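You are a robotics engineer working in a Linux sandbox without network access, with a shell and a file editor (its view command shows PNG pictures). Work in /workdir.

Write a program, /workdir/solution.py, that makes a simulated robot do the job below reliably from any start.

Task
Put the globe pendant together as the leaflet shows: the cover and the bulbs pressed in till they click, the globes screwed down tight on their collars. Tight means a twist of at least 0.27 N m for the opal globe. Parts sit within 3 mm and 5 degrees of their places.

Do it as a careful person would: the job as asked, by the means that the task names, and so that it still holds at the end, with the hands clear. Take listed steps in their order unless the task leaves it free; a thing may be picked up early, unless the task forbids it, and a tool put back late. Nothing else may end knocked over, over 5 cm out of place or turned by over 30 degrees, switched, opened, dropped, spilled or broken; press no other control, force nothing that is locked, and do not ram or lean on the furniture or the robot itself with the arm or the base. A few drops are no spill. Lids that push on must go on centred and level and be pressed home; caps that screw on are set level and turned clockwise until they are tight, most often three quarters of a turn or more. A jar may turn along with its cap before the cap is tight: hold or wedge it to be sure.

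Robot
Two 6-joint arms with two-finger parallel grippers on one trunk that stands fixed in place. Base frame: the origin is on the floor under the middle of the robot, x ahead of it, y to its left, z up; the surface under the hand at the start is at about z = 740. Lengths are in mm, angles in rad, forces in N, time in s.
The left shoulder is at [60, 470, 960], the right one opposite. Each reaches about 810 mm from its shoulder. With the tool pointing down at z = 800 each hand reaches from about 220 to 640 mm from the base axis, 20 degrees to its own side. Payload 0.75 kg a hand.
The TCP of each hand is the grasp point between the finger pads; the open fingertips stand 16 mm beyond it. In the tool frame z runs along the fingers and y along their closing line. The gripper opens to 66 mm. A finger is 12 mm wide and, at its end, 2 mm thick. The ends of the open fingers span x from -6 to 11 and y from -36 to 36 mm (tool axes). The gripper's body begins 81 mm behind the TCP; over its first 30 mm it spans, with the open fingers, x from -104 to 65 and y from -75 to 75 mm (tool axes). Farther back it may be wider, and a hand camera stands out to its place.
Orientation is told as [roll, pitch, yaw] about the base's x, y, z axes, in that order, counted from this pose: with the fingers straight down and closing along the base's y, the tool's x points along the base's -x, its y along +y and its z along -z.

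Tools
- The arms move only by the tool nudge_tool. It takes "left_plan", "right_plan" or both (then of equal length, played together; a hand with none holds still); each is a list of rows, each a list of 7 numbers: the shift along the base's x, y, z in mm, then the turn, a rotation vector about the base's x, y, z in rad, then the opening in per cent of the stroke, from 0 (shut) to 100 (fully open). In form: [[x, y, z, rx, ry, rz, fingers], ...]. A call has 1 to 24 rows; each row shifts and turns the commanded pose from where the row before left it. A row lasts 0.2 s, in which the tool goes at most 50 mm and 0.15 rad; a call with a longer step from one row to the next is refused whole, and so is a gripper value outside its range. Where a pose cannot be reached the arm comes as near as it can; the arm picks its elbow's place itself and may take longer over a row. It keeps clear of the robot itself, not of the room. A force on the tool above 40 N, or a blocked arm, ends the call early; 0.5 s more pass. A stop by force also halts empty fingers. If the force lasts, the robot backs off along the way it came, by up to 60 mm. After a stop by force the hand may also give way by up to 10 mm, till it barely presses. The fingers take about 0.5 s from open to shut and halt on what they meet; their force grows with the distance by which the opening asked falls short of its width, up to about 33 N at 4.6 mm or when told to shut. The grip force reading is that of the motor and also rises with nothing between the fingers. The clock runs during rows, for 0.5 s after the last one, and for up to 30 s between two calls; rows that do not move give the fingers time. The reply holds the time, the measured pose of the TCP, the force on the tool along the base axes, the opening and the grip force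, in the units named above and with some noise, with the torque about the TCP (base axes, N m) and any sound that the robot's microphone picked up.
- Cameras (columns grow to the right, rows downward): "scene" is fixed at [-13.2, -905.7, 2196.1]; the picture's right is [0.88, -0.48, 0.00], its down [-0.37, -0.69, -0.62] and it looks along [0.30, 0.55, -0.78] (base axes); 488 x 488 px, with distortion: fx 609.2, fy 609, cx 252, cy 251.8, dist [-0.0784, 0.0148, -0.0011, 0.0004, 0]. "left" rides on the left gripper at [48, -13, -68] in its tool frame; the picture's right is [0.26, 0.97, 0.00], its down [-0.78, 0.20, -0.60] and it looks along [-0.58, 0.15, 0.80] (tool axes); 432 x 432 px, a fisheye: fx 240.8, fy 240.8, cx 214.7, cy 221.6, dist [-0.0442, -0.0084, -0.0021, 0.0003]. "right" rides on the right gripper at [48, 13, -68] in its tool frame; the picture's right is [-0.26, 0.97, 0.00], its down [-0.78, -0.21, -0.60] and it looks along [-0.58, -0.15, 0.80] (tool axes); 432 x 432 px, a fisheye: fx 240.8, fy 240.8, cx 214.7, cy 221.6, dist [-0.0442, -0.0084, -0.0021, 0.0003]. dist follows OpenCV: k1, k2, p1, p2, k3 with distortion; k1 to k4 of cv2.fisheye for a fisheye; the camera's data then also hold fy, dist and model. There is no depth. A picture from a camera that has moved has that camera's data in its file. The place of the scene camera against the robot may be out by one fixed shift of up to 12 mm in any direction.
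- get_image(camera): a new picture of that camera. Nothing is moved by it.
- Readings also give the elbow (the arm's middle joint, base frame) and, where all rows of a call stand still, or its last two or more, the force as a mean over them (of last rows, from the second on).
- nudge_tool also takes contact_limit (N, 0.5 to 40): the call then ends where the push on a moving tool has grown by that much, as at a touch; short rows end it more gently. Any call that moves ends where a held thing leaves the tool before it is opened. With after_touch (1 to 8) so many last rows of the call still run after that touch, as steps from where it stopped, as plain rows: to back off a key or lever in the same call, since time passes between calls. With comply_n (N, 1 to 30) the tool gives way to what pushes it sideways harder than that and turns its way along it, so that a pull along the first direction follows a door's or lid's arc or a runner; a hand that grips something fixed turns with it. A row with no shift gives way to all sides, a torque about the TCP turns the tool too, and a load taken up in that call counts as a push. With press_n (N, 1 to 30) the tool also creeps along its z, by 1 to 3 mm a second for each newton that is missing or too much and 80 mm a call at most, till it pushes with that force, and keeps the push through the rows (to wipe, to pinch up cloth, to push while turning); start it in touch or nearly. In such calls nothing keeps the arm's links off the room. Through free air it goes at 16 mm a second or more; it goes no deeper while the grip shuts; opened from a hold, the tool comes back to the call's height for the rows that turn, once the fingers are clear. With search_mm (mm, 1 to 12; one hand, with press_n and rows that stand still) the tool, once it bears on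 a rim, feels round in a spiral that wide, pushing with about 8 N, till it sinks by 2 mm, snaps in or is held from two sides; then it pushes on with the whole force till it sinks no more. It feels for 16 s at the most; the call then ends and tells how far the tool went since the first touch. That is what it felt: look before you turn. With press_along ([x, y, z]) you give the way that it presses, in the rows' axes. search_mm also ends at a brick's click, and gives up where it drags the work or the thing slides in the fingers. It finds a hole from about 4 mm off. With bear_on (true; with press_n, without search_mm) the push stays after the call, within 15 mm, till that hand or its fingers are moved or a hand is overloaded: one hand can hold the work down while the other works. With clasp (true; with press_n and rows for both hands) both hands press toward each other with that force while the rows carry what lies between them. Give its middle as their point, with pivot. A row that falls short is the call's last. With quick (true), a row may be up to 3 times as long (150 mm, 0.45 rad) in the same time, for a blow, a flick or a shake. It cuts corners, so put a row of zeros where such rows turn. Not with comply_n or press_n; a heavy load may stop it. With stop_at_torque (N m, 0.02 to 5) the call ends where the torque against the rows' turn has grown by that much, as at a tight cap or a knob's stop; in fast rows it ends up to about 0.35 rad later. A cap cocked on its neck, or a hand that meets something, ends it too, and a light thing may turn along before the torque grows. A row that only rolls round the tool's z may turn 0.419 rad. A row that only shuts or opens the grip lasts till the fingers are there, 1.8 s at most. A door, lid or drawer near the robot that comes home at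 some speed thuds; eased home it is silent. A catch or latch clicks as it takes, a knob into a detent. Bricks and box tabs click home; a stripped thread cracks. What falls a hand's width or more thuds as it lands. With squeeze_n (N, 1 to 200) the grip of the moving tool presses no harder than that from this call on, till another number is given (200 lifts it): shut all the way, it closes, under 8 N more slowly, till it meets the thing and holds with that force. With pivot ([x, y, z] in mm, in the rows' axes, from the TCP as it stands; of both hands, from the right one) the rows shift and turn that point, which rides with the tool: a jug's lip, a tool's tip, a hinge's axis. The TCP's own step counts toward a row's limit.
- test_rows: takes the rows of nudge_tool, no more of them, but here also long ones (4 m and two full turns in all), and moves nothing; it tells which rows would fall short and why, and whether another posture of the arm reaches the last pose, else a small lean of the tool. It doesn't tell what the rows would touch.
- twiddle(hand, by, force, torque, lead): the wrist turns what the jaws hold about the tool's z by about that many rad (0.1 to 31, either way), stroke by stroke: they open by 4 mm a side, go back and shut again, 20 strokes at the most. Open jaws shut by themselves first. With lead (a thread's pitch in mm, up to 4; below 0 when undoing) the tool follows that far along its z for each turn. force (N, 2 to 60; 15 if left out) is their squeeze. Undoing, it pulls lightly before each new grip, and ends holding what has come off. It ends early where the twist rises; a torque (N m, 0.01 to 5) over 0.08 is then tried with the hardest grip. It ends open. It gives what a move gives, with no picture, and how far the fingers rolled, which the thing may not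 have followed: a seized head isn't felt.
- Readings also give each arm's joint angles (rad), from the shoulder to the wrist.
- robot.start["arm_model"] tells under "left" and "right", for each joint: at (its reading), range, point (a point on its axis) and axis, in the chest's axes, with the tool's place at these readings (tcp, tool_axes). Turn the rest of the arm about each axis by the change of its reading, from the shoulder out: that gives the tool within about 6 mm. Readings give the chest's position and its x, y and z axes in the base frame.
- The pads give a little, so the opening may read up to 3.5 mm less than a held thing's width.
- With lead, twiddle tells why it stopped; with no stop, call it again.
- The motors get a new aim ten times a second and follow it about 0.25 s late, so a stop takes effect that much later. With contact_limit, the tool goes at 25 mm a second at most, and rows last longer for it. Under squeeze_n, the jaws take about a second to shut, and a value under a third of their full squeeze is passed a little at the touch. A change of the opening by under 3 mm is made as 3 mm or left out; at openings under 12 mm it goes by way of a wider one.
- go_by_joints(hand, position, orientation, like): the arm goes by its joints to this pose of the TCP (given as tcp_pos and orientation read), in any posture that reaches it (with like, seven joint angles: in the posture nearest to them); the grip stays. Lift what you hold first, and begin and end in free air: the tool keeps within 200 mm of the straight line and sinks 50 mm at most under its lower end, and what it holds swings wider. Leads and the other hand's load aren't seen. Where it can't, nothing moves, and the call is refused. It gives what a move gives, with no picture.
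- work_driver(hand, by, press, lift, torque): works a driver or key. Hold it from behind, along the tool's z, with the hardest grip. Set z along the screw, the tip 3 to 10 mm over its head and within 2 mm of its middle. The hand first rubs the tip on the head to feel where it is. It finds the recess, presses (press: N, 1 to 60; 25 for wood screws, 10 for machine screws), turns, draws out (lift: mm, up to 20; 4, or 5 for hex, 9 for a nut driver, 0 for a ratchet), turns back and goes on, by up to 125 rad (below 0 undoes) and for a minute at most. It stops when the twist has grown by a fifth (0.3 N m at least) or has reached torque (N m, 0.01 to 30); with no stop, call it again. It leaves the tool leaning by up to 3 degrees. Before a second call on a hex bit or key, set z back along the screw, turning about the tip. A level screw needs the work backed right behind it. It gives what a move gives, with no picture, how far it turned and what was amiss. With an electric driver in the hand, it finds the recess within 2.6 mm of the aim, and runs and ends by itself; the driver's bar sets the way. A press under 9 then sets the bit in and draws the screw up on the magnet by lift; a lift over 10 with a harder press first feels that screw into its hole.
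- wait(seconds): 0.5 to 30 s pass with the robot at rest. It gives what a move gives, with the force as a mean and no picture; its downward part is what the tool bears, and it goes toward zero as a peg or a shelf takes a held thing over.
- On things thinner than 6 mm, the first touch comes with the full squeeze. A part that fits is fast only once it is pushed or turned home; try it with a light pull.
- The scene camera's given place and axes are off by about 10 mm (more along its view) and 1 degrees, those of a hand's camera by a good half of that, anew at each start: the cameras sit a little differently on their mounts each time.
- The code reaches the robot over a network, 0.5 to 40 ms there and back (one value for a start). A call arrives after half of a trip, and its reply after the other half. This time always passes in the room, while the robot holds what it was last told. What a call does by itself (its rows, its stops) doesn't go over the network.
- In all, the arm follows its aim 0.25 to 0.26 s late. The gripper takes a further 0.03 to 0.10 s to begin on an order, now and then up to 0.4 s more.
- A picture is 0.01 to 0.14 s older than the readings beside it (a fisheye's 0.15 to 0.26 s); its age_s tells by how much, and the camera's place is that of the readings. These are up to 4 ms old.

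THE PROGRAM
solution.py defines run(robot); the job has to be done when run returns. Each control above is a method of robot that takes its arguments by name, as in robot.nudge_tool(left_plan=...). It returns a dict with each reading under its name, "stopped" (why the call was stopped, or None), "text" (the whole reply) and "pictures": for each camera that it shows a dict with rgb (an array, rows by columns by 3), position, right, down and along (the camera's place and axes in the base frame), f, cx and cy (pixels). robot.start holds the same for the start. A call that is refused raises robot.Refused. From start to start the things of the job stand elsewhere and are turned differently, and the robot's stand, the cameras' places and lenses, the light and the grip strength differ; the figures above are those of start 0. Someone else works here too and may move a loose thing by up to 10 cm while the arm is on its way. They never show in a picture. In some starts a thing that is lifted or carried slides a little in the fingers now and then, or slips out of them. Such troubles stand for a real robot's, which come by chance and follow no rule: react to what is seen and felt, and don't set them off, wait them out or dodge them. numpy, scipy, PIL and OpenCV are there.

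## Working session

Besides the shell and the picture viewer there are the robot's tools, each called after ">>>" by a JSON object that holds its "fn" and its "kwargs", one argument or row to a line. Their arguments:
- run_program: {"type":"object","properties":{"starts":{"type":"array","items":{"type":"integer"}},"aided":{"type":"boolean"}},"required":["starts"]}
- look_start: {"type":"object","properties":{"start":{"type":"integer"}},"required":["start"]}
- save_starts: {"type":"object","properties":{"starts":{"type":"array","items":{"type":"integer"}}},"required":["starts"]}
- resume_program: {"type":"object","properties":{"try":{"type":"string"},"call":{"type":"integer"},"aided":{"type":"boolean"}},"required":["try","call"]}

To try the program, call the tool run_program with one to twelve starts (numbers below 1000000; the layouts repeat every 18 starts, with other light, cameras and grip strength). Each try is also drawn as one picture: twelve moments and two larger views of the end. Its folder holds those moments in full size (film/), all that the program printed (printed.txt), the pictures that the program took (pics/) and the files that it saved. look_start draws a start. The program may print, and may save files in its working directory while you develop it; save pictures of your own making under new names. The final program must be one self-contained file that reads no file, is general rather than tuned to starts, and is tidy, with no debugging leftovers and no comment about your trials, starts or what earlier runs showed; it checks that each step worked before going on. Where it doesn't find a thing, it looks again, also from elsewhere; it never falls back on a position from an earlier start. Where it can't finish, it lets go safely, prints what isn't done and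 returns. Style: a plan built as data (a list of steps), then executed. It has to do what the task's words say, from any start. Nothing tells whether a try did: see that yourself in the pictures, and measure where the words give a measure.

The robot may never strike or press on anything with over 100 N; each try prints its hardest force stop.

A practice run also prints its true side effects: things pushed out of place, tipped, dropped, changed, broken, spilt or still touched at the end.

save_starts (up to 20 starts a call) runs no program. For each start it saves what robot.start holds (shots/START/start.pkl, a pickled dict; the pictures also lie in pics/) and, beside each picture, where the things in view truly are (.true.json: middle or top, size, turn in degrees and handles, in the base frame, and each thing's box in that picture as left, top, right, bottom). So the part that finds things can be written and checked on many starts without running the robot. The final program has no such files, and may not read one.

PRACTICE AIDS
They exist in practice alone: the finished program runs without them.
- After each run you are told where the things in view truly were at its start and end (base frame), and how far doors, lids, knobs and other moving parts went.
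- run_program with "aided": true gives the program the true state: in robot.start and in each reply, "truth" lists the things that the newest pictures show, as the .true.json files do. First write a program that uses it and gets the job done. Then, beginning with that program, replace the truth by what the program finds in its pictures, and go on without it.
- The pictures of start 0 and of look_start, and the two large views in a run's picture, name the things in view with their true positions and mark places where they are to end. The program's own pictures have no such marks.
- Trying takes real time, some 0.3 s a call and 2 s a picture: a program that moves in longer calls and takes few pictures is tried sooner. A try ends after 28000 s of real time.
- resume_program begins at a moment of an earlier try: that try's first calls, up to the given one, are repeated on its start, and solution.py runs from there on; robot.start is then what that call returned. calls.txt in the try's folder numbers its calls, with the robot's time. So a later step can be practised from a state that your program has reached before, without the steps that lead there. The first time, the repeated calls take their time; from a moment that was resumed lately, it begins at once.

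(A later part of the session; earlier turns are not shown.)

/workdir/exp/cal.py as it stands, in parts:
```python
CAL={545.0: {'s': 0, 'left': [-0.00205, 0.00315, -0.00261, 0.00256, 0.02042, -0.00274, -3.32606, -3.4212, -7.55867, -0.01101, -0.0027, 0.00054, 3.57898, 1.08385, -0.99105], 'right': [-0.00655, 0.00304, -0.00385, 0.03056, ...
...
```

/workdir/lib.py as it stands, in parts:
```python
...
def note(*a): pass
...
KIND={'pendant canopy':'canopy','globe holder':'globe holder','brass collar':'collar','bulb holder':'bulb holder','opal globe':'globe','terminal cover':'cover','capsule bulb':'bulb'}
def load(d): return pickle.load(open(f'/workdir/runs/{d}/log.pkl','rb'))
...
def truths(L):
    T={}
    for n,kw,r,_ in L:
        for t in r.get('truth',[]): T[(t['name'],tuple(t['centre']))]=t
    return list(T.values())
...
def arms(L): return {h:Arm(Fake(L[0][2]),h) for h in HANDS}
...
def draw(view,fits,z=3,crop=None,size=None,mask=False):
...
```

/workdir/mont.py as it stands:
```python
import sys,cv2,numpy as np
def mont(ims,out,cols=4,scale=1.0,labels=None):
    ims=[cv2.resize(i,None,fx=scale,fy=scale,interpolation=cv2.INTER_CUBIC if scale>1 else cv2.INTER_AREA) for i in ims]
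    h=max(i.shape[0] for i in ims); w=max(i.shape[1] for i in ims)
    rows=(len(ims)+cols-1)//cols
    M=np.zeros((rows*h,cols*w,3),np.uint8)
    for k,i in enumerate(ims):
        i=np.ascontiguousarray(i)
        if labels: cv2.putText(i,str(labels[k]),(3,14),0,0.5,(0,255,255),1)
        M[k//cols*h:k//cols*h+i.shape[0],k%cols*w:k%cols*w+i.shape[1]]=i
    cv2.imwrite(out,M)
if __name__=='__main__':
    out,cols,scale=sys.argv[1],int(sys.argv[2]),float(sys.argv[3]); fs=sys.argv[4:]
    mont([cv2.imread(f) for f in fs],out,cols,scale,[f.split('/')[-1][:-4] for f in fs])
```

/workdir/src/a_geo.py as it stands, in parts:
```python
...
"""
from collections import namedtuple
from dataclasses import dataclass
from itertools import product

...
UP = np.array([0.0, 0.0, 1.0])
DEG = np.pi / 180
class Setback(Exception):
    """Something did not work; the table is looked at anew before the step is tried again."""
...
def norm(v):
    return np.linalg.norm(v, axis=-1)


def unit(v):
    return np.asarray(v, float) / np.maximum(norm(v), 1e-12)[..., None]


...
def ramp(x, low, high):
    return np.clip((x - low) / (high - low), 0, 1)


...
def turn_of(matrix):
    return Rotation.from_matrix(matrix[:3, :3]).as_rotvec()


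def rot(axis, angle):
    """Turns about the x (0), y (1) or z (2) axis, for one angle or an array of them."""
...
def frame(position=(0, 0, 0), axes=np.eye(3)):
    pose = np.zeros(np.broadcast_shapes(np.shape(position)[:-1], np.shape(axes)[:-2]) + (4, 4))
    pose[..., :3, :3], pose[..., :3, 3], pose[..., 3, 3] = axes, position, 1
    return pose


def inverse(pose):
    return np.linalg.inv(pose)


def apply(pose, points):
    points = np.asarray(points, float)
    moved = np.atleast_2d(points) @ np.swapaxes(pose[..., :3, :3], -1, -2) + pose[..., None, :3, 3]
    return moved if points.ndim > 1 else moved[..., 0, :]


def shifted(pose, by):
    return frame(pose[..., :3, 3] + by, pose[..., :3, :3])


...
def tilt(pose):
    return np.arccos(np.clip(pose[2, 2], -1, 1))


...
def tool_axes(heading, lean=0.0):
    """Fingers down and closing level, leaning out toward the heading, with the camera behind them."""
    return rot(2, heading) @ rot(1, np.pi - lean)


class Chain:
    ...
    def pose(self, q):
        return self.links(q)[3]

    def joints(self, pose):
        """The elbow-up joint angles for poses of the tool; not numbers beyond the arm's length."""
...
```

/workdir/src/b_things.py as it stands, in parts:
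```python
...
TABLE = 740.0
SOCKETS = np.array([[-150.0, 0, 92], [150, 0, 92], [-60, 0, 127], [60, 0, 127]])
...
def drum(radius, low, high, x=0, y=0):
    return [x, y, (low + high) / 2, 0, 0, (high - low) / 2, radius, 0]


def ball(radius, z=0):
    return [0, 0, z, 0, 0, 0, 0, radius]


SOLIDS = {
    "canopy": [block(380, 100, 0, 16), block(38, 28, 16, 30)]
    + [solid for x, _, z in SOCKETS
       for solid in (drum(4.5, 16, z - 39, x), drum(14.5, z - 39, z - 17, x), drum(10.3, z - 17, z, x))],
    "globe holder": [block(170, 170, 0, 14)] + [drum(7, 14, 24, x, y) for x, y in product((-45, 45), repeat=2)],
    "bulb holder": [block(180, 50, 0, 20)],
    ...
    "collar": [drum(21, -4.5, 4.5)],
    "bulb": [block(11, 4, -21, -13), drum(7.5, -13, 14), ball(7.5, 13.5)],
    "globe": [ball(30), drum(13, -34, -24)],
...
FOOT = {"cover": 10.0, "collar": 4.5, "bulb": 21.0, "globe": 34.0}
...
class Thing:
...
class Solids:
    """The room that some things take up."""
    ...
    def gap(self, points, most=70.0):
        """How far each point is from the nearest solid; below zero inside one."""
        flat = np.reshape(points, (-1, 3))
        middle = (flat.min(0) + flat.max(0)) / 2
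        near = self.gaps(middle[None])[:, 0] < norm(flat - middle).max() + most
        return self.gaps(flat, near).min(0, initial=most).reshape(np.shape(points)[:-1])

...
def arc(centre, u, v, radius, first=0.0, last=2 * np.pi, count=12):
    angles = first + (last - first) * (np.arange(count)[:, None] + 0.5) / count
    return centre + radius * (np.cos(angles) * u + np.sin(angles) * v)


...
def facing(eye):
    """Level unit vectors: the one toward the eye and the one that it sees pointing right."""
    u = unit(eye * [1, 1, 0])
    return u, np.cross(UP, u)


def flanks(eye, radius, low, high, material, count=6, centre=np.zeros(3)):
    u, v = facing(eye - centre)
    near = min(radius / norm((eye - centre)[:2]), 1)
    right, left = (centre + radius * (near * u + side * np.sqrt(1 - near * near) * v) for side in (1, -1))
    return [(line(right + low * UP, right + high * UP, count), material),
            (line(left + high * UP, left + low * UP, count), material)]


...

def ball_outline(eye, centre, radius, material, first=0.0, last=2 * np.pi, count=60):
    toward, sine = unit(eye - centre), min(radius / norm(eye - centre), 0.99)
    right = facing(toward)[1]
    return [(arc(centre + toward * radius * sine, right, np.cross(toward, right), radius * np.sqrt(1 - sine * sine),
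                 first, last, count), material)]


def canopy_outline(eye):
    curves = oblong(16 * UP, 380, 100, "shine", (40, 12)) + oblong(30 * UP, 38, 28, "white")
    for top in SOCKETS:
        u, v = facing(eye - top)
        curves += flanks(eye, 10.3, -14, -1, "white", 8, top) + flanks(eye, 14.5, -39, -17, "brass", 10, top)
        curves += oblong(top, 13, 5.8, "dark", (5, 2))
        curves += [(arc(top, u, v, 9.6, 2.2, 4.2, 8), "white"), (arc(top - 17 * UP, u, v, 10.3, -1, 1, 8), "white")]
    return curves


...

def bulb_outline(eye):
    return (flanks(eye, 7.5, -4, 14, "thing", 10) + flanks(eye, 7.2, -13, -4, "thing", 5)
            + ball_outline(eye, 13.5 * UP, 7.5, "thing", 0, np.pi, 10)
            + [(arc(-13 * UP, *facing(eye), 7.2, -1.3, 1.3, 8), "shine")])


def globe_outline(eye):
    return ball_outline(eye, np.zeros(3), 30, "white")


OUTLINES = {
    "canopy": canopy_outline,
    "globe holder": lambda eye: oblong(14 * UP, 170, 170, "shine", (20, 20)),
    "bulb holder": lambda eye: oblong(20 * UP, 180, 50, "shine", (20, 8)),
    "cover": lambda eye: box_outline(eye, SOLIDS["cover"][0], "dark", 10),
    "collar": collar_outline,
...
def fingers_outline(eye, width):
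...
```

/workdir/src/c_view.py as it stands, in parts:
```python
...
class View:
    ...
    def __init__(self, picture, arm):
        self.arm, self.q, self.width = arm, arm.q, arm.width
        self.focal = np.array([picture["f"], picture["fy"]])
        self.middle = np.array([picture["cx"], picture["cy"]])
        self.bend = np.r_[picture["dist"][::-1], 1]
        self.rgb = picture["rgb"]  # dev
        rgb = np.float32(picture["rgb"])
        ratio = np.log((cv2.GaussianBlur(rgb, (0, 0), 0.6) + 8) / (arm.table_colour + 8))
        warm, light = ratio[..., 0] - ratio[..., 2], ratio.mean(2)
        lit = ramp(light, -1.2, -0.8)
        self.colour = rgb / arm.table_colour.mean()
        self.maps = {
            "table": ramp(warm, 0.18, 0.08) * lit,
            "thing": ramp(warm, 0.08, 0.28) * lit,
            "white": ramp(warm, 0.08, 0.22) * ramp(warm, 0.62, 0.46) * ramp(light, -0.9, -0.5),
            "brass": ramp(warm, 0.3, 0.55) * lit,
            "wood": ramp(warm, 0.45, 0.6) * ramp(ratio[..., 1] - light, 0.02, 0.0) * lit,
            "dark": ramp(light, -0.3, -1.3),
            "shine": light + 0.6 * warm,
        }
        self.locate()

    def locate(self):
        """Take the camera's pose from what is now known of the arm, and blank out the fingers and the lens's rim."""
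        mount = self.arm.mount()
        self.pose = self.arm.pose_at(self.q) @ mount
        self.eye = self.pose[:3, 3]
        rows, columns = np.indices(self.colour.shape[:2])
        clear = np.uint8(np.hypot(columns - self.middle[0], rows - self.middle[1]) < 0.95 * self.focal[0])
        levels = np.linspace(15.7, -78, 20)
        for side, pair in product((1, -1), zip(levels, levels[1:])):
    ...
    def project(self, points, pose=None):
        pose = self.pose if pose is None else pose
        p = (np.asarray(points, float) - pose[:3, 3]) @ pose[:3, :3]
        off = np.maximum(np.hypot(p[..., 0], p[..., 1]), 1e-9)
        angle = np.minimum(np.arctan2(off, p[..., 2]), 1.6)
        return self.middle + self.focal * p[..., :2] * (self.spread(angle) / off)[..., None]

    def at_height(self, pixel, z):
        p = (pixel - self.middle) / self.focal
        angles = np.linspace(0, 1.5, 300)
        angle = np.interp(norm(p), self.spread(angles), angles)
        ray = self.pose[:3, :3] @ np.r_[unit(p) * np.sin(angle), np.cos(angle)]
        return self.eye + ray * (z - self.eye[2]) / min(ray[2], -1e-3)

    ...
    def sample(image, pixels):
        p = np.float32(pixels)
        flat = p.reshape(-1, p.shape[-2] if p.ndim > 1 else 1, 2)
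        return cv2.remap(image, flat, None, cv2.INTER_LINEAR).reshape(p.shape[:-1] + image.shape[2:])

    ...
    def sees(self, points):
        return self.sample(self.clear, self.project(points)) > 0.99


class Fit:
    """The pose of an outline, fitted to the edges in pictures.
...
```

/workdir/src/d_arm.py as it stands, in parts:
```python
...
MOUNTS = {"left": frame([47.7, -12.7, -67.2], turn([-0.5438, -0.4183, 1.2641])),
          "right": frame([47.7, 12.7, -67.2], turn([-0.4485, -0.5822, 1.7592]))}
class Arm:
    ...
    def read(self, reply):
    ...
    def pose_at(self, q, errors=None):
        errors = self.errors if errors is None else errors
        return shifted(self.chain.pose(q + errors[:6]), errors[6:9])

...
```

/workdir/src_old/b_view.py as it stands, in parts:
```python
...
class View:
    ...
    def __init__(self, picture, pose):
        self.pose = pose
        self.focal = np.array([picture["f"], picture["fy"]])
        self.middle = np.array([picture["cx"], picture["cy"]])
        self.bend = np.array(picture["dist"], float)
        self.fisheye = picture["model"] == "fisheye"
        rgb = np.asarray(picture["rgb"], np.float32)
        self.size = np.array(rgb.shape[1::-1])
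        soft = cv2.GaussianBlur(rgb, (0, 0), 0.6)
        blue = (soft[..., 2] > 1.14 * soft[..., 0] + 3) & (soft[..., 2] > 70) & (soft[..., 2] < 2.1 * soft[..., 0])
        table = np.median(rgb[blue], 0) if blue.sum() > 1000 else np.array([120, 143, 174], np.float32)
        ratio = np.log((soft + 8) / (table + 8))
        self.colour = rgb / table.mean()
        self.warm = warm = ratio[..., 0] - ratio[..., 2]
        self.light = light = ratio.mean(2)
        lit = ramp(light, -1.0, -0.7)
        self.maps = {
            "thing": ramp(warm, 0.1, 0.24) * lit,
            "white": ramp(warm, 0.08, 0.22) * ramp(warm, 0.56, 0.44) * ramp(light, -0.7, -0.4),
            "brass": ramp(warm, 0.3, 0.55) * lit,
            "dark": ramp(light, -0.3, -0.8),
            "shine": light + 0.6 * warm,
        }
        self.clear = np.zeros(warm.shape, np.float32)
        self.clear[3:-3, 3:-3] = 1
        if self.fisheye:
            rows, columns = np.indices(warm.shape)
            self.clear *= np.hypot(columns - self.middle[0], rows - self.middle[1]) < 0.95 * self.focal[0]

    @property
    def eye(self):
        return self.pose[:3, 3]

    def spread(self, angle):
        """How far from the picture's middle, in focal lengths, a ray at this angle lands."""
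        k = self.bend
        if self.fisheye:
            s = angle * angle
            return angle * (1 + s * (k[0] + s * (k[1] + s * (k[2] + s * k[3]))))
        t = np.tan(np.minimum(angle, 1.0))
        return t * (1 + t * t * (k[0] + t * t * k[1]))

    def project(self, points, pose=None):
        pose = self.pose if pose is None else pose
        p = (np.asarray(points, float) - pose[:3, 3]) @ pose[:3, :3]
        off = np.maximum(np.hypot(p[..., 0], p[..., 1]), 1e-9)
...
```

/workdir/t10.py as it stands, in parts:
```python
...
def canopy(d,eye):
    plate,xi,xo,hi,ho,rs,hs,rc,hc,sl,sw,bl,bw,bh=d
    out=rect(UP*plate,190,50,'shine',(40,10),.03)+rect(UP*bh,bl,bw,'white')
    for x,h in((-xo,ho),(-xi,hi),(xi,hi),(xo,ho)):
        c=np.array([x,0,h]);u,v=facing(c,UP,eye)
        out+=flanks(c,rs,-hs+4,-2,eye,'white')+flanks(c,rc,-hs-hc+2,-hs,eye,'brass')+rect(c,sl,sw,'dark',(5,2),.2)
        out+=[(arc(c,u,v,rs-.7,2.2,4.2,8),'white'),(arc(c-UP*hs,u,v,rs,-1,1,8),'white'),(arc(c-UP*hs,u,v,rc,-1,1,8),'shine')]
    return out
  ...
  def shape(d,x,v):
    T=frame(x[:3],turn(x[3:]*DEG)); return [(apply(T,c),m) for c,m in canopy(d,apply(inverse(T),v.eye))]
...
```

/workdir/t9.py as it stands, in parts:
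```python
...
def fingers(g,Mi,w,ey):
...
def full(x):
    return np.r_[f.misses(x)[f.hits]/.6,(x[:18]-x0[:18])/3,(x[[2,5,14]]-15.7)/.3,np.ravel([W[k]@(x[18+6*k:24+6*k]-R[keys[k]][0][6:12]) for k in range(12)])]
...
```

```bash
cd /workdir && python3 - <<'E'
import re
p='src/c_view.py'; s=open(p).read()
s=s.replace('''        self.locate()

    def locate(self):
        """Take the camera's pose from what is now known of the arm, and blank out the fingers and the lens's rim."""
        mount = self.arm.mount()
        self.pose = self.arm.pose_at(self.q) @ mount
        self.eye = self.pose[:3, 3]
        rows, columns = np.indices(self.colour.shape[:2])
        clear = np.uint8(np.hypot(columns - self.middle[0], rows - self.middle[1]) < 0.95 * self.focal[0])
        levels''','''        rows, columns = np.indices(warm.shape)
        self.lens = np.float32(np.hypot(columns - self.middle[0], rows - self.middle[1]) < 0.95 * self.focal[0])
        self.locate()

    @property
    def eye(self):
        return self.pose[:3, 3]

    def altered(self, **changes):
        other = copy(self)
        vars(other).update(changes)
        return other

    def locate(self):
        """Take the camera's pose from what is now known of the arm, and blank out the fingers."""
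        mount = self.arm.mount()
        self.pose = self.arm.pose_at(self.q) @ mount
        clear = np.uint8(self.lens)
        levels''')
open(p,'w').write(s)
p='src/a_geo.py'; s=open(p).read()
s=s.replace("from collections import namedtuple\n","from collections import namedtuple\nfrom copy import copy\n")
open(p,'w').write(s)
E
cat > src/e_find.py <<'E'
# ---------------------------------------------------------------------------------------------- finding things

CELL, CORNER, CELLS = 2.5, np.array([140.0, -720.0]), (290, 590)


def table_grid(height):
    """Points over the whole table, rows along x and columns along y."""
    return np.dstack([np.moveaxis(np.indices(CELLS), 0, -1) * CELL + CORNER, np.full(CELLS, TABLE + height)])


def mean_over(image, reach, region):
    """Each cell's mean over a region round it, given as a test of the offsets x and y."""
    count = int(reach / CELL) + 1
    kernel = np.float32(region(*np.mgrid[-count:count + 1, -count:count + 1] * CELL))
    return cv2.filter2D(np.float32(image), -1, kernel / kernel.sum())


def ring_mean(image, inner, outer):
    return mean_over(image, outer, lambda x, y: (np.hypot(x, y) >= inner) & (np.hypot(x, y) <= outer))


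def peaks(score, least, spacing):
    tops = (score >= cv2.dilate(score, np.ones((spacing, spacing), np.uint8))) & (score > least)
    kept = []
    for cell in sorted(map(tuple, np.argwhere(tops)), key=lambda cell: -score[cell]):
        if all(norm(np.subtract(cell, other)) > spacing / 2 for other in kept):
            kept.append(cell)
    return kept


def doubts(across, height, tilt_by=0.0, spin_by=0.0):
    return np.array([across, across, height, tilt_by * DEG, tilt_by * DEG, spin_by * DEG])


def spot_collars(view):
    grid = table_grid(9)
    brass = view.sample(view.maps["brass"] * view.clear, view.project(grid))
    score = ring_mean(brass, 13, 19) - np.maximum(0.7 * ring_mean(brass, 0, 6), ring_mean(brass, 26, 31))
    for cell in peaks(score, 0.35, 13)[:10]:
        yield Fit([view], collar_outline, frame(grid[cell] - 4.5 * UP), doubts(30, 30), (3, 2, 1.5))


def spot_globes(view):
    depth = cv2.distanceTransform(np.uint8(view.maps["white"] * view.clear > 0.5), cv2.DIST_L2, 5)
    for cell in peaks(depth, 6, 13)[:40]:
        guess = view.at_height(cell[::-1], TABLE + FOOT["globe"])
        radius = view.focal[0] * 30 / norm(guess - view.eye)
        if 0.55 < depth[cell] / radius < 1.3 and radius > 10:
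            yield Fit([view], globe_outline, frame(guess), doubts(40, 40), (int(radius / 2), 4, 2, 1.5))


@dataclass(eq=False)
class Sighting:
    """A round thing in one picture; its size tells how far off it is."""
    kind: str
    view: View
    ray: np.ndarray

    @property
    def place(self):
        return apply(self.view.pose, self.ray)


def sightings_in(view):
    found = []
    for kind, spot in (("collar", spot_collars), ("globe", spot_globes)):
        for fit in spot(view):
            if (fit.support > 0.7 and fit.seen > 0.7 and abs(fit.place[2] - TABLE - FOOT[kind]) < 70
                    and all(norm(fit.place - other.place) > 25 for other in found)):
                found.append(Sighting(kind, view, apply(inverse(view.pose), fit.place)))
    return found


def clusters(sightings, radius):
    groups, rest = [], list(sightings)
    while rest:
        places, kinds = np.array([s.place for s in rest]), np.array([s.kind for s in rest])
        close = (norm((places - places[:, None])[..., :2]) < radius) & (kinds == kinds[:, None])
        groups.append([s for s, member in zip(rest, close[close.sum(1).argmax()]) if member])
        rest = [s for s in rest if s not in groups[-1]]
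    return groups


def calibrate_mount(arm, views):
    """Find how the camera sits on the hand from how it sees the open fingers."""
    nominal = MOUNTS[arm.hand]
    views = [view.altered(pose=nominal, clear=view.lens) for view in views if view.arm is arm]
    best = max((Fit(views, lambda eye: fingers_outline(eye, views[0].width), frame([0, y, z]), doubts(8, 8, 0.4, 0.4),
                    (25, 12, 6, 3, 2)) for y, z in product((-7, 0, 7), repeat=2)), key=lambda fit: fit.support)
    if best.support < 0.6:
        raise Setback(f"the {arm.hand} camera does not show the fingers")
    mount = inverse(best.pose) @ nominal
    arm.errors[9:] = np.r_[(mount - nominal)[:3, 3], turn_of(mount @ inverse(nominal))]


def calibrate_joints(arms, views, groups):
    """Find the errors of both arms with which the sightings of each thing agree."""
    sightings = [s for group in groups for s in group]
    group_of = np.repeat(np.arange(len(groups)), [len(group) for group in groups])
    rays, q = np.array([s.ray for s in sightings]), np.array([s.view.q for s in sightings])
    heights = np.array([TABLE + FOOT[group[0].kind] for group in groups])
    leeway = np.array([0.3 if group[0].kind == "collar" else 1.0 for group in groups])
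    usual = np.tile(np.r_[np.array([1, 0.5, 0.5, 2.5, 1.5, 3]) * DEG, 4.5, 4.5, 3], 2)

    def misfit(x):
        places, seen = x[18:].reshape(-1, 3), np.zeros_like(rays)
        for arm, errors in zip(arms, (x[:18] * usual).reshape(2, 9)):
            own = np.array([s.view.arm is arm for s in sightings])
            seen[own] = apply(inverse(arm.pose_at(q[own], errors) @ arm.mount()), places[group_of[own], None])[:, 0]
        return np.r_[600 * (unit(seen) - unit(rays)).ravel(), 30 * np.log(norm(seen) / norm(rays)),
                     (places[:, 2] - heights) / leeway, np.repeat(x[:18] / 4, 16)]

    guess = np.r_[np.ravel([arm.errors[:9] for arm in arms]) / usual,
                  np.ravel([np.median([s.place for s in group], 0) for group in groups])]
    for loss, scale in (("soft_l1", 2.0), ("cauchy", 1.5)):
        guess = least_squares(misfit, guess, loss=loss, f_scale=scale, max_nfev=40).x
    for arm, errors in zip(arms, (guess[:18] * usual).reshape(2, 9)):
        arm.errors[:9] = errors
    for view in views:
        view.locate()
    return guess[18:].reshape(-1, 3), misfit(guess)[:3 * len(rays)]  # dev
E
cat >> lib.py <<'E'
def align(P,Q):
    P,Q=np.array(P),np.array(Q); a,b=P[:,:2]-P[:,:2].mean(0),Q[:,:2]-Q[:,:2].mean(0)
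    th=np.arctan2((a[:,0]*b[:,1]-a[:,1]*b[:,0]).sum(),(a*b).sum()); R=rot(2,th)
    return frame(np.r_[(Q.mean(0)-R@P.mean(0))[:2],0],R)
def tnear(TR,kind,p): return min([t for t in TR if KIND.get(t['name'])==kind],key=lambda t:norm(np.array(t['centre'][:2])-p[:2]))
E
cat > t.py <<'E'
from lib import *
np.set_printoptions(precision=2)
exec(open('exp/cal.py').readline())
for s in range(9):
    t0=time.time();L=load(f'008_start{s}'); A=arms(L); V=views(L,A); TR=truths(L); AR=list(A.values())
    for a in AR: calibrate_mount(a,V)
    for v in V: v.locate()
    t1=time.time();S=[x for v in V for x in sightings_in(v)];t2=time.time()
    for r in (35,25,18):
        G=[g for g in clusters(S,r) if len(g)>1]; P,res=calibrate_joints(AR,V,G)
    Q=np.array([np.add(tnear(TR,g[0].kind,p)['centre'],[0,0,2 if g[0].kind=='globe' else .5]) for g,p in zip(G,P)]); ok=norm(P-Q)<25
    T=align(P[ok],Q[ok]); E=apply(T,P)-Q
    print(s,[g[0].kind[0]+str(len(g)) for g in G],'bad',P[~ok].round(),'res %.2f'%np.median(abs(res)),'err',abs(E[ok]).max(0),'t %.1f %.1f %.1f'%(t1-t0,t2-t1,time.time()-t2))
    for c in CAL.values():
        if c['s']==s:
            for a in AR:
                e=np.array(c[a.hand]); e=np.r_[e[:6],e[12:]]; o=''
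                for W in (frame([550,a.side*60,900],tool_axes(0,40*DEG)),frame([350,0,760],tool_axes(0))):
                    q=a.joints(W); D=a.pose_at(q,e); W=T@W; o+=f'{(W-D)[:3,3]} {turn_of(W@inverse(D))/DEG} '
                print('    ',a.hand,o)
    pickle.dump([a.errors for a in AR],open(f'runs/008_start{s}/err.pkl','wb'))
E
python3 t.py
```

```text
0 ['g8', 'c8', 'c7', 'g5', 'g5', 'c4', 'c4', 'g3'] bad [] res 0.29 err [1.89 2.52 1.25] t 1.1 0.9 0.7
     left [-0.34 -0.76 -0.03] [ 0.11 -0.23  0.14] [-0.21 -1.13 -0.6 ] [ 0.13 -0.18 -0.04] 
     right [-0.34  0.71  0.54] [-0.02 -0.25 -0.22] [0.3  2.02 0.03] [ 0.03 -0.21 -0.1 ] 
1 ['c8', 'c7', 'g6', 'c6', 'g6', 'c5', 'g4', 'g4'] bad [] res 0.42 err [1.01 0.99 1.48] t 1.1 1.0 0.8
     left [ 1.04 -0.77  0.13] [ 0.2  -0.05  0.21] [ 0.89 -1.32 -0.  ] [ 0.21  0.06 -0.13] 
     right [-1.21  0.34  3.78] [ 0.52  0.01 -0.89] [-1.53  0.    3.63] [-0.2  -0.02 -1.15] 
2 ['g6', 'c5', 'c5', 'c5', 'c4', 'g3', 'g3', 'g2'] bad [] res 0.28 err [0.93 2.05 0.63] t 1.0 1.1 0.9
3 ['c8', 'g7', 'c7', 'c7', 'c6', 'g5', 'g4', 'g2'] bad [] res 0.25 err [0.67 0.46 0.67] t 1.0 1.1 0.7
4 ['g9', 'c8', 'g7', 'c5', 'c5', 'c5', 'g4', 'g3'] bad [] res 0.32 err [0.52 0.69 0.91] t 1.1 1.0 0.6
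     left [ 0.22 -0.02  1.82] [-0.09 -0.32  0.28] [ 0.69 -1.86  1.11] [-0.16 -0.18 -0.02] 
     right [ 0.12  0.56 -0.61] [-0.07 -0.08 -0.35] [ 0.19  1.77 -0.87] [-0.08  0.01 -0.08] 
5 ['c8', 'g7', 'g6', 'c6', 'c5', 'g5', 'c3', 'g3'] bad [] res 0.14 err [0.76 2.49 0.82] t 1.1 1.3 0.9
6 ['c8', 'g7', 'c6', 'g5', 'c5', 'g4', 'c3', 'g2'] bad [] res 0.26 err [0.73 3.05 2.42] t 1.1 1.2 0.8
     left [ 0.59 -0.14 -0.1 ] [ 0.08 -0.    0.09] [ 0.86 -1.4  -0.05] [-0.08  0.07 -0.13] 
     right [-0.42  0.41  1.09] [-0.11 -0.26 -0.05] [0.12 1.14 0.59] [-0.03 -0.23  0.05] 
7 ['c9', 'g7', 'g7', 'c6', 'c6', 'c5', 'g3'] bad [] res 0.24 err [0.62 0.91 1.05] t 1.1 1.4 0.7
8 ['c6', 'g6', 'c6', 'c5', 'c5', 'g4', 'g4', 'g4'] bad [] res 0.35 err [0.9  2.35 0.99] t 1.3 1.6 1.2
     left [-0.24 -1.76 -2.02] [ 0.33  0.15 -0.08] [-0.85 -1.07 -1.83] [ 0.29  0.15 -0.19] 
     right [ 0.88  2.5  -1.54] [-0.19 -0.2  -0.3 ] [ 0.55  3.36 -2.21] [-0.2  -0.05  0.16] 
```

```bash
cd /workdir && cat >> lib.py <<'E'
def surveyed(s):
    L=load(f'008_start{s}'); A=arms(L)
    for a,e in zip(A.values(),pickle.load(open(f'/workdir/runs/008_start{s}/err.pkl','rb'))): a.errors=e
    return list(A.values()),views(L,A),truths(L)
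E
cat > t.py <<'E'
from lib import *
ims=[]
for s in (0,8):
    AR,V,TR=surveyed(s)
    g=table_grid(16); S=0;W=1e-6
    for v in V:
        px=v.project(g); w=v.sample(v.clear,px)*(300/norm(g-v.eye))**3
        S=S+w[...,None]*np.dstack([v.sample(v.colour,px)[...,::-1]*150]+[v.sample(v.maps[m],px)*255 for m in('white','brass','wood')]); W=W+w[...,None]
    M=np.clip(S/W,0,255).astype(np.uint8)[::-1,::-1]; ims+=[M[...,:3],M[...,3:]]
mont(ims,'v/a.png',2,1.5)
ims=[]
for s,ks in ((0,(0,3)),(8,(1,2,3)),(2,(1,)),(5,(3,))):
    AR,V,TR=surveyed(s); B=[t for t in TR if t['name']=='capsule bulb']
    for k in ks:
        p=np.array(B[k]['centre']); vs=sorted([v for v in V if v.sees(p)],key=lambda v:norm(v.eye-p))[:10]
        ims+=[cv2.getRectSubPix(v.rgb[...,::-1].copy(),(56,56),tuple(map(float,v.project(p)))) for v in vs]+[np.zeros((56,56,3),np.uint8)]*(10-len(vs))
mont(ims,'v/b.png',10,2.6)
E
python3 t.py
```

```text
(no output)
```

View /workdir/v/a.png

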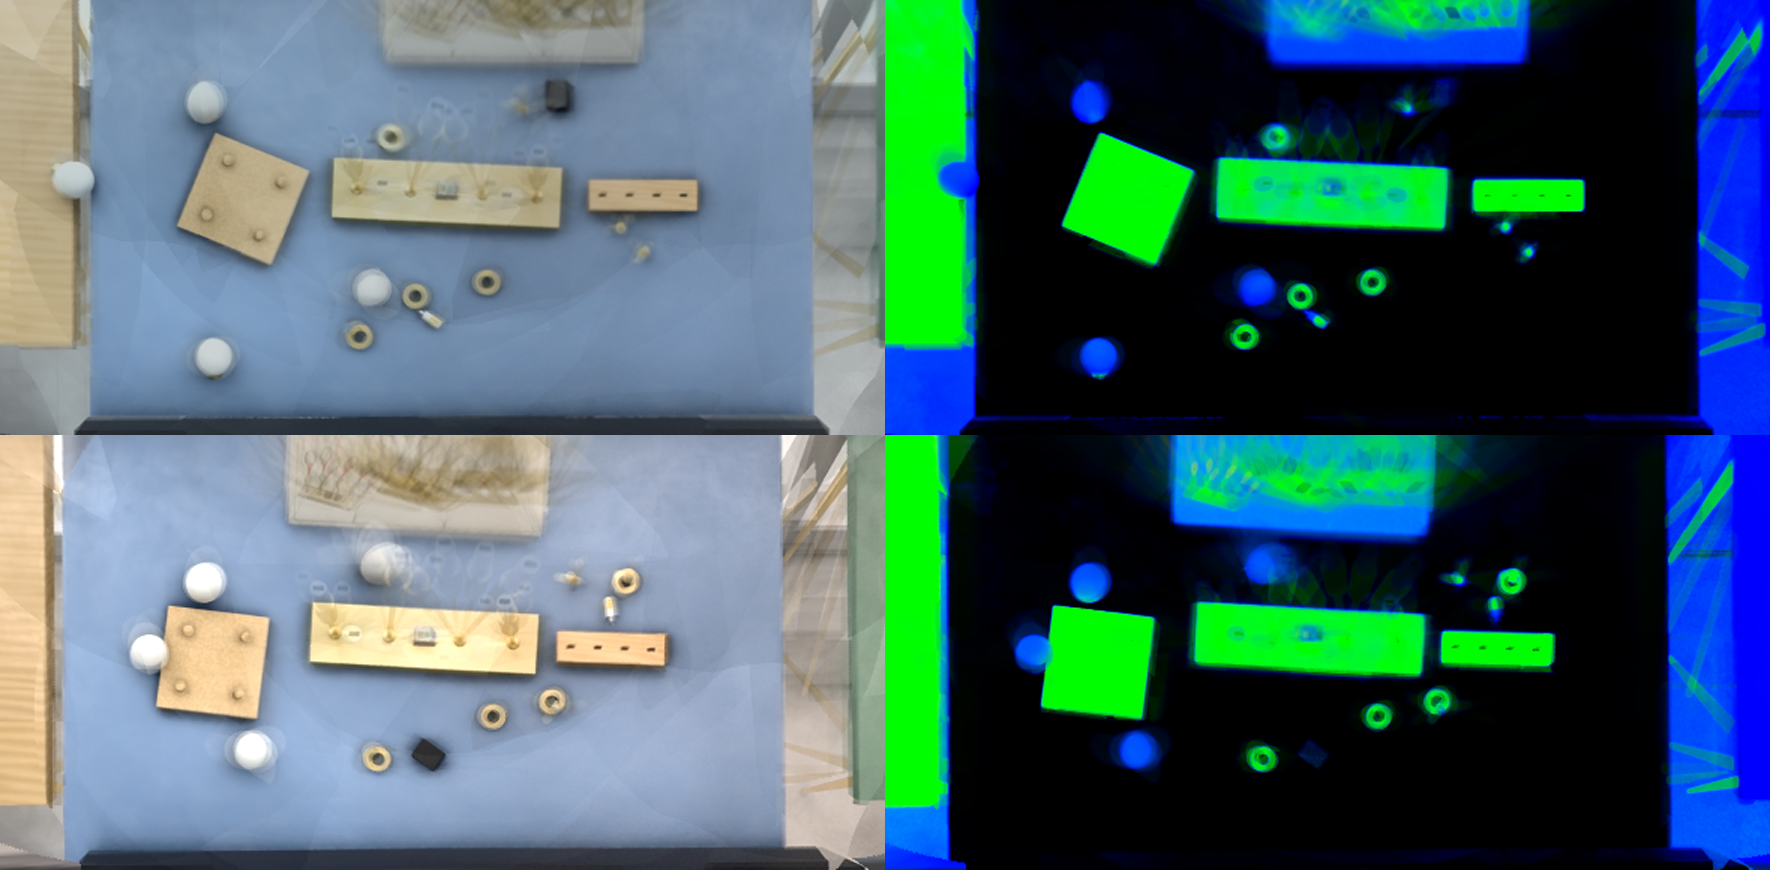

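View /workdir/v/b.png

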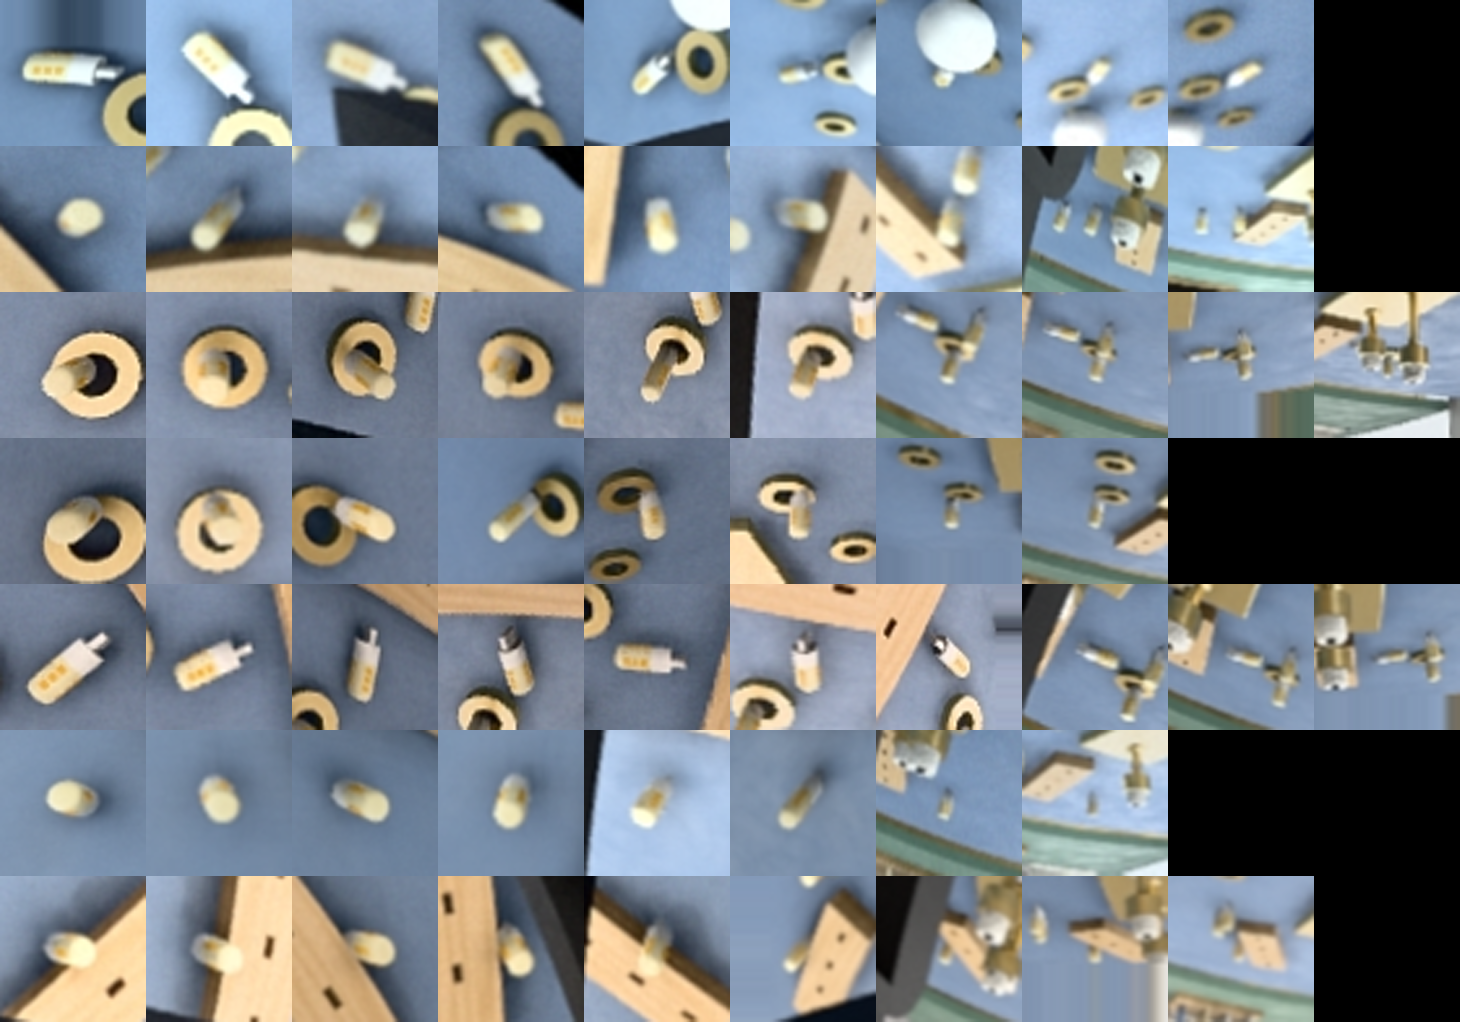

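```bash
cd /workdir && python3 - <<'E'
p='src/b_things.py'; s=open(p).read()
s=s.replace('''drum(7.5, -13, 14), ball(7.5, 13.5)]''','drum(7.5, -13, 21)]')
s=s.replace('''def ball(radius, z=0):
    return [0, 0, z, 0, 0, 0, 0, radius]''','''def ball(radius):
    return [0, 0, 0, 0, 0, 0, 0, radius]''')
a=s.index('def ball_outline'); b=s.index('def canopy_outline')
s=s[:a]+'''def drum_outline(eye, radius, low, high, material, counts, bevel=0.0):
    u, v = facing(eye)
    top = (1.7, 4.58) if eye[2] > high else (1.44, -1.44)
    bottom = (-1.44, 1.44) if eye[2] > low else (4.58, 1.7)
    return flanks(eye, radius, low, high - 3 * bevel, material, counts[0]) + [
        (arc((high - bevel / 2) * UP, u, v, radius - bevel, *top, counts[1]), material),
        (arc(low * UP, u, v, radius - bevel / 2, *bottom, counts[1]), material)]


'''+s[b:]
a=s.index('def bulb_outline'); b=s.index('OUTLINES')
s=s[:a]+'''def bulb_outline(eye):
    return drum_outline(eye, 7.4, -13, 21, "pale", (14, 10), 1.0)


def globe_outline(eye):
    toward, right, sine = unit(eye), facing(eye)[1], min(30 / norm(eye), 0.99)
    return [(arc(30 * sine * toward, right, np.cross(toward, right), 30 * np.sqrt(1 - sine ** 2), count=60), "white")]


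'''+s[b:]
open(p,'w').write(s)
p='src/c_view.py'; s=open(p).read()
s=s.replace('''            "wood": ramp(warm, 0.45, 0.6) * ramp(ratio[..., 1] - light, 0.02, 0.0) * lit,
''','''            "pale": 0.7 * light - 2.5 * np.abs(warm - 0.5),
''')
open(p,'w').write(s)
E
cat > src/f_world.py <<'E'
RESTS = {"cover": [np.eye(3), rot(0, np.pi / 2), rot(1, np.pi / 2)], "bulb": [np.eye(3), rot(0, np.pi / 2)]}
SEATS = {"cover": np.array([[0, 0, 26.0]]), "collar": SOCKETS - 12.5 * UP, "bulb": SOCKETS + 12 * UP,
         "globe": SOCKETS + 26 * UP}


def from_above(views, height, image_of):
    """The pictures laid over each other as a map of the table, sharp for what lies at this height."""
    grid, total, weights = table_grid(height), 0, 1e-6
    for view in views:
        pixels = cv2.resize(view.project(cv2.resize(grid, None, fx=0.2, fy=0.2)), CELLS[::-1])
        weight = np.atleast_3d(view.sample(view.clear, pixels) * (300 / norm(grid - view.eye)) ** 2)
        total, weights = total + weight * np.atleast_3d(view.sample(image_of(view), pixels)), weights + weight
    return np.float32(np.squeeze(total / weights))


def slab_guesses(views, kind):
    """Where an oblong of the slab's size stands out from its surroundings."""
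    image = from_above(views, 16, lambda view: view.maps["brass"])
    a, b = SOLIDS[kind][0][3:5]
    spins, scores = np.arange(0, 180, 6) * DEG, []
    for c, s in zip(np.cos(spins), np.sin(spins)):
        def beyond(x, y):
            return np.maximum(np.abs(c * x + s * y) - a, np.abs(c * y - s * x) - b)
        inside = mean_over(image, a + b, lambda x, y: beyond(x, y) < 0)
        inner = mean_over(image, a + b, lambda x, y: np.abs(beyond(x, y) + 6) < 6)
        outer = mean_over(image, a + b + 20, lambda x, y: np.abs(beyond(x, y) - 10) < 6)
        scores.append(np.minimum(inside, inner) - outer)
    scores = np.array(scores)
    return [[frame(table_grid(0)[cell], rot(2, spins[scores[(..., *cell)].argmax()]))]
            for cell in peaks(scores.max(0), 0.2, 15)[:4]]


class World:
    """What is known of the table: the canopy and the parts fitted to it, the holders and the loose parts."""

    def __init__(self):
        self.canopy, self.holders, self.loose, self.fitted = None, [], [], []
        self.bare = np.zeros(CELLS)

    def seat(self, kind, number):
        return self.canopy.pose @ frame(SEATS[kind][number])

    def things(self, but=None):
        fitted = [Thing(kind, self.seat(kind, number)) for kind, number in self.fitted]
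        return [thing for thing in [self.canopy, *self.holders, *self.loose, *fitted] if thing and thing is not but]

    def ground(self, place, but=None):
        """The height of what a thing at this place would stand on."""
        heights = np.arange(TABLE, max(place[2], TABLE + 1), 0.5)
        column = np.column_stack([np.broadcast_to(place[:2], (len(heights), 2)), heights])
        return heights[Solids(self.things(but)).gap(column) < 0.1].max(initial=TABLE)

    def fit(self, thing, views, doubt, reaches=(6, 3, 2), guess=None, held=(), outline=None):
        """Fit a thing's outline, leaving out what it or other things hide."""
        others = [*self.things(thing), *held]
        return Fit(views, outline or OUTLINES[thing.kind], thing.pose if guess is None else guess, doubt, reaches,
                   lambda pose: Solids([*others, Thing(thing.kind, pose)]))

    def find_slab(self, views, kind):
        fits = [Fit(views, OUTLINES[kind], guess, doubts(10, 0.3, 0, 5), (8, 4, 2),
                    lambda pose: Solids([Thing(kind, pose)])) for guess, in slab_guesses(views, kind)]
        best = max(fits, key=lambda fit: fit.support, default=None)
        note(kind, [round(f.support, 2) for f in fits])  # dev
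        return Thing(kind, best.pose) if best and best.support > 0.35 else None

    def guesses(self, views, sightings, kind):
        """Groups of poses; each group holds the ways in which one part of this kind might lie."""
        places = [np.median([s.place for s in group], 0) for group in clusters(sightings, 18) if group[0].kind == kind]
        solids, scores, grids = Solids(self.things()), [], []
        for height in {"globe": (34, 48), "collar": (9, 25), "cover": (16, 34), "bulb": range(10, 60, 8)}[kind]:
            if kind == "bulb":
                image = from_above(views, height, lambda view: np.dstack([view.colour, view.maps["thing"]]))
                core, around = ring_mean(image, 0, 5), ring_mean(image, 10, 15)
                score = core[..., 3] ** 3 * norm(core - around) * 1.5
            elif kind == "collar":
                image = from_above(views, height, lambda view: view.maps["brass"])
                score = ring_mean(image, 13, 19) - ring_mean(image, 25, 30)
            else:
                material, size = {"globe": ("white", 28), "cover": ("dark", 20)}[kind]
                image = from_above(views, height, lambda view: view.maps[material])
                score = ring_mean(image, 0, size) - 1.5 * ring_mean(image, size + 10, size + 18)
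            grid, likely = table_grid(height), score > 0.15
            if likely.any():
                score[likely] *= solids.gap(grid[likely], 10) > (5 if kind == "bulb" else -4)
            scores.append(score)
            grids.append(grid)
        scores = np.array(scores)
        places += [grids[scores[(..., *cell)].argmax()][cell] for cell in peaks(scores.max(0), 0.15, 9)[:14]]
        groups = [[shifted(self.seat(kind, number), rise * UP) for rise in (0, 6, 12)]
                  for number in range(len(SEATS[kind])) if (kind, number) not in self.fitted]
        for place in places:
            poses, ground = [], self.ground(place)
            for k, rest in enumerate(RESTS.get(kind, [np.eye(3)])):
                spins = np.arange(0, 180, 22.5) * DEG if k or kind == "cover" else [0]
                height = {"cover": (10, 18, 23), "bulb": (21, 7.5)}.get(kind, [FOOT[kind]])[k]
                poses += [frame([*place[:2], ground + height], rot(2, spin) @ rest) for spin in spins]
            groups.append(poses)
        return groups

    def find_parts(self, views, sightings, kind):
        found = []
        doubt = {"cover": doubts(8, 3, 2, 15), "collar": doubts(8, 5, 3), "bulb": doubts(8, 5, 4, 12),
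                 "globe": doubts(10, 8)}[kind]
        for poses in self.guesses(views, sightings, kind):
            place = poses[0][:3, 3]
            near = sorted((v for v in views if v.sees(place)), key=lambda v: norm(v.eye - place))[:7]
            if len(near) < 2:
                continue
            rough = max((Fit(near[:4], OUTLINES[kind], pose, doubt, (6, 3, 2)) for pose in poses),
                        key=lambda fit: fit.support)
            fit = self.fit(Thing(kind, rough.pose), near, doubt, (4, 2, 1.5))
            found.append((fit.hits / (fit.hits / max(fit.support, 0.01) + 25), fit))
        note(kind, [(round(sure, 2), fit.place.round().tolist()) for sure, fit in sorted(found, key=lambda pair: -pair[0]) if sure > 0.25])  # dev
        wanted = len(SEATS[kind]) - sum(fitted == kind for fitted, _ in self.fitted)
        for sure, fit in sorted(found, key=lambda pair: -pair[0]):
            if wanted and sure > 0.45 and all(norm(t.place - fit.place) > 14 for t in self.things() if t.kind == kind):
                self.loose.append(Thing(kind, fit.pose))
                self.loose[-1].fit, self.loose[-1].sure = fit, sure  # dev
                wanted -= 1
        self.rest = found  # dev

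    def read(self, views, sightings):
        self.holders, self.loose = [], []
        self.canopy = self.find_slab(views, "canopy")
        if not self.canopy:
            raise Setback("the canopy was not found")
        self.holders = [t for kind in ("globe holder", "bulb holder") if (t := self.find_slab(views, kind))]
        for kind in ("globe", "cover", "collar", "bulb"):
            self.find_parts(views, sightings, kind)
            self.next = getattr(self, "next", {}) | {kind: max([(round(s, 2), f.place.round().tolist()) for s, f in self.rest if all(norm(t.place - f.place) > 14 for t in self.loose if t.kind == kind)])}  # dev
        self.bare = from_above(views, 0, lambda view: view.maps["table"])
E
cat > t.py <<'E'
from lib import *
for s in map(int,sys.argv[1:]):
    AR,V,TR=surveyed(s); S=[x for v in V for x in sightings_in(v)]; t0=time.time()
    W=World(); W.read(V,S); TH=W.things()
    Q=np.array([tnear(TR,t.kind,t.place)['centre'] for t in TH]); P=np.array([t.place for t in TH]); ok=norm((P-Q)[:,:2])<25; T=align(P[ok],Q[ok]); E=apply(T,P)-Q; E[:3,2]=0
    print(s,len(TH),'t %.0f'%(time.time()-t0),{k:(round(float(min([t.sure for t in W.loose if t.kind==k],default=0)),2),float(W.next[k][0]),W.next[k][1] if W.next[k][0]>.4 else '') for k in FOOT})
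    for t,e,q in zip(TH,E,Q):
        if norm(e)>3.5 or tilt(t.pose)>4*DEG: print('    ',t.kind,q,e,round(tilt(t.pose)/DEG))
    pickle.dump(([(t.kind,t.pose) for t in TH],W.bare),open(f'runs/008_start{s}/world.pkl','wb'))
E
export OMP_NUM_THREADS=1; (python3 t.py 0 1 2 3 4 > o1 2>&1 & python3 t.py 5 6 7 8 > o2 2>&1; wait; cat o1 o2)
```

```text
0 16 t 14 {'cover': (0.73, 0.29, ''), 'collar': (0.8, 0.25, ''), 'bulb': (0.75, 0.59, [520.0, -396.0, 756.0]), 'globe': (0.7, 0.21, '')}
     bulb [336.  36. 747.] [-3.7 -5.4  0.6] 84
1 16 t 16 {'cover': (0.73, 0.22, ''), 'collar': (0.79, 0.3, ''), 'bulb': (0.67, 0.42, [833.0, 618.0, 747.0]), 'globe': (0.64, 0.19, '')}
     globe [671.  35. 772.] [-1.1  0.7  3.4] 0
2 16 t 15 {'cover': (0.85, 0.26, ''), 'collar': (0.79, 0.29, ''), 'bulb': (0.76, 0.54, [723.0, 657.0, 745.0]), 'globe': (0.77, 0.25, '')}
     bulb [ 570. -330.  761.] [ 0.1  1.8 -3.6] 1
     bulb [ 409. -389.  761.] [ 0.7  2.3 -2.8] 1
3 16 t 14 {'cover': (0.8, 0.18, ''), 'collar': (0.9, 0.3, ''), 'bulb': (0.57, 0.49, [474.0, -338.0, 761.0]), 'globe': (0.71, 0.16, '')}
     bulb [365.  45. 761.] [ 82.4 -16.1 -13.5] 91
4 16 t 14 {'cover': (0.71, 0.29, ''), 'collar': (0.73, 0.29, ''), 'bulb': (0.57, 0.5, [437.0, -462.0, 761.0]), 'globe': (0.89, 0.27, '')}
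     bulb [ 467. -182.  761.] [ -6.  176.4 -14.9] 90
5 16 t 17 {'cover': (0.76, 0.18, ''), 'collar': (0.87, 0.38, ''), 'bulb': (0.73, 0.47, [479.0, -435.0, 758.0]), 'globe': (0.68, 0.14, '')}
6 16 t 14 {'cover': (0.83, 0.29, ''), 'collar': (0.83, 0.28, ''), 'bulb': (0.71, 0.53, [505.0, -443.0, 750.0]), 'globe': (0.57, 0.27, '')}
     globe [643. 215. 772.] [-1.   0.2  4.8] 0
     bulb [ 491. -439.  747.] [-5.5  1.5  2.9] 87
7 16 t 13 {'cover': (0.7, 0.26, ''), 'collar': (0.82, 0.26, ''), 'bulb': (0.68, 0.64, [482.0, -453.0, 756.0]), 'globe': (0.79, 0.17, '')}
     cover [ 677. -241.  750.] [-0.3  0.7 -0.3] 6
8 16 t 13 {'cover': (0.84, 0.35, ''), 'collar': (0.81, 0.5, [605.0, 417.0, 759.0]), 'bulb': (0.59, 0.35, ''), 'globe': (0.72, 0.15, '')}
     globe [503. 505. 772.] [ 0.3 -1.7  3.6] 0
     globe [613. 418. 772.] [-0.1 -2.3  3. ] 0
     bulb [ 571. -264.  748.] [-0.6  1.6 -0.1] 90
```

```bash
cd /workdir && cat >> lib.py <<'E'
def world(s):
    TH,bare=pickle.load(open(f'/workdir/runs/008_start{s}/world.pkl','rb')); W=World(); TH=[Thing(*t) for t in TH]
    W.canopy,W.holders,W.loose,W.bare=TH[0],TH[1:3],TH[3:],bare; return W
E
cat > t2.py <<'E'
from lib import *
ims=[]
for s,k,p in ((6,'globe',[643,215,774]),(8,'globe',[503,505,774]),(3,'bulb',[468,-345,761]),(4,'bulb',[433,-464,761]),(2,'bulb',[409,-389,761])):
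    AR,V,TR=surveyed(s); W=world(s); p=np.array(p,float); W.loose=[t for t in W.loose if norm(t.place-p)>12]
    vs=sorted([v for v in V if v.sees(p)],key=lambda v:norm(v.eye-p))[:7]
    f=W.fit(Thing(k,frame(p)),vs,doubts(5,.1),(4,2,1.5,1.5)); print(f.place-p,f.support)
    ims+=[draw(v,[f],6,6,220) for v in vs]+[np.zeros((220,220,3),np.uint8)]*(7-len(vs))
mont(ims,'v/a.png',7)
E
python3 t2.py
```

```text
[ 5.6 -1.1  0.1] 0.8494897959183674
[ 0.3 -0.9  0. ] 0.8269230769230769
[1.9 3.7 0. ] 0.16129032258064516
[ 4.  2. -0.] 0.6091370558375635
[ 0.1 -1.  -0. ] 0.780373831775701
```

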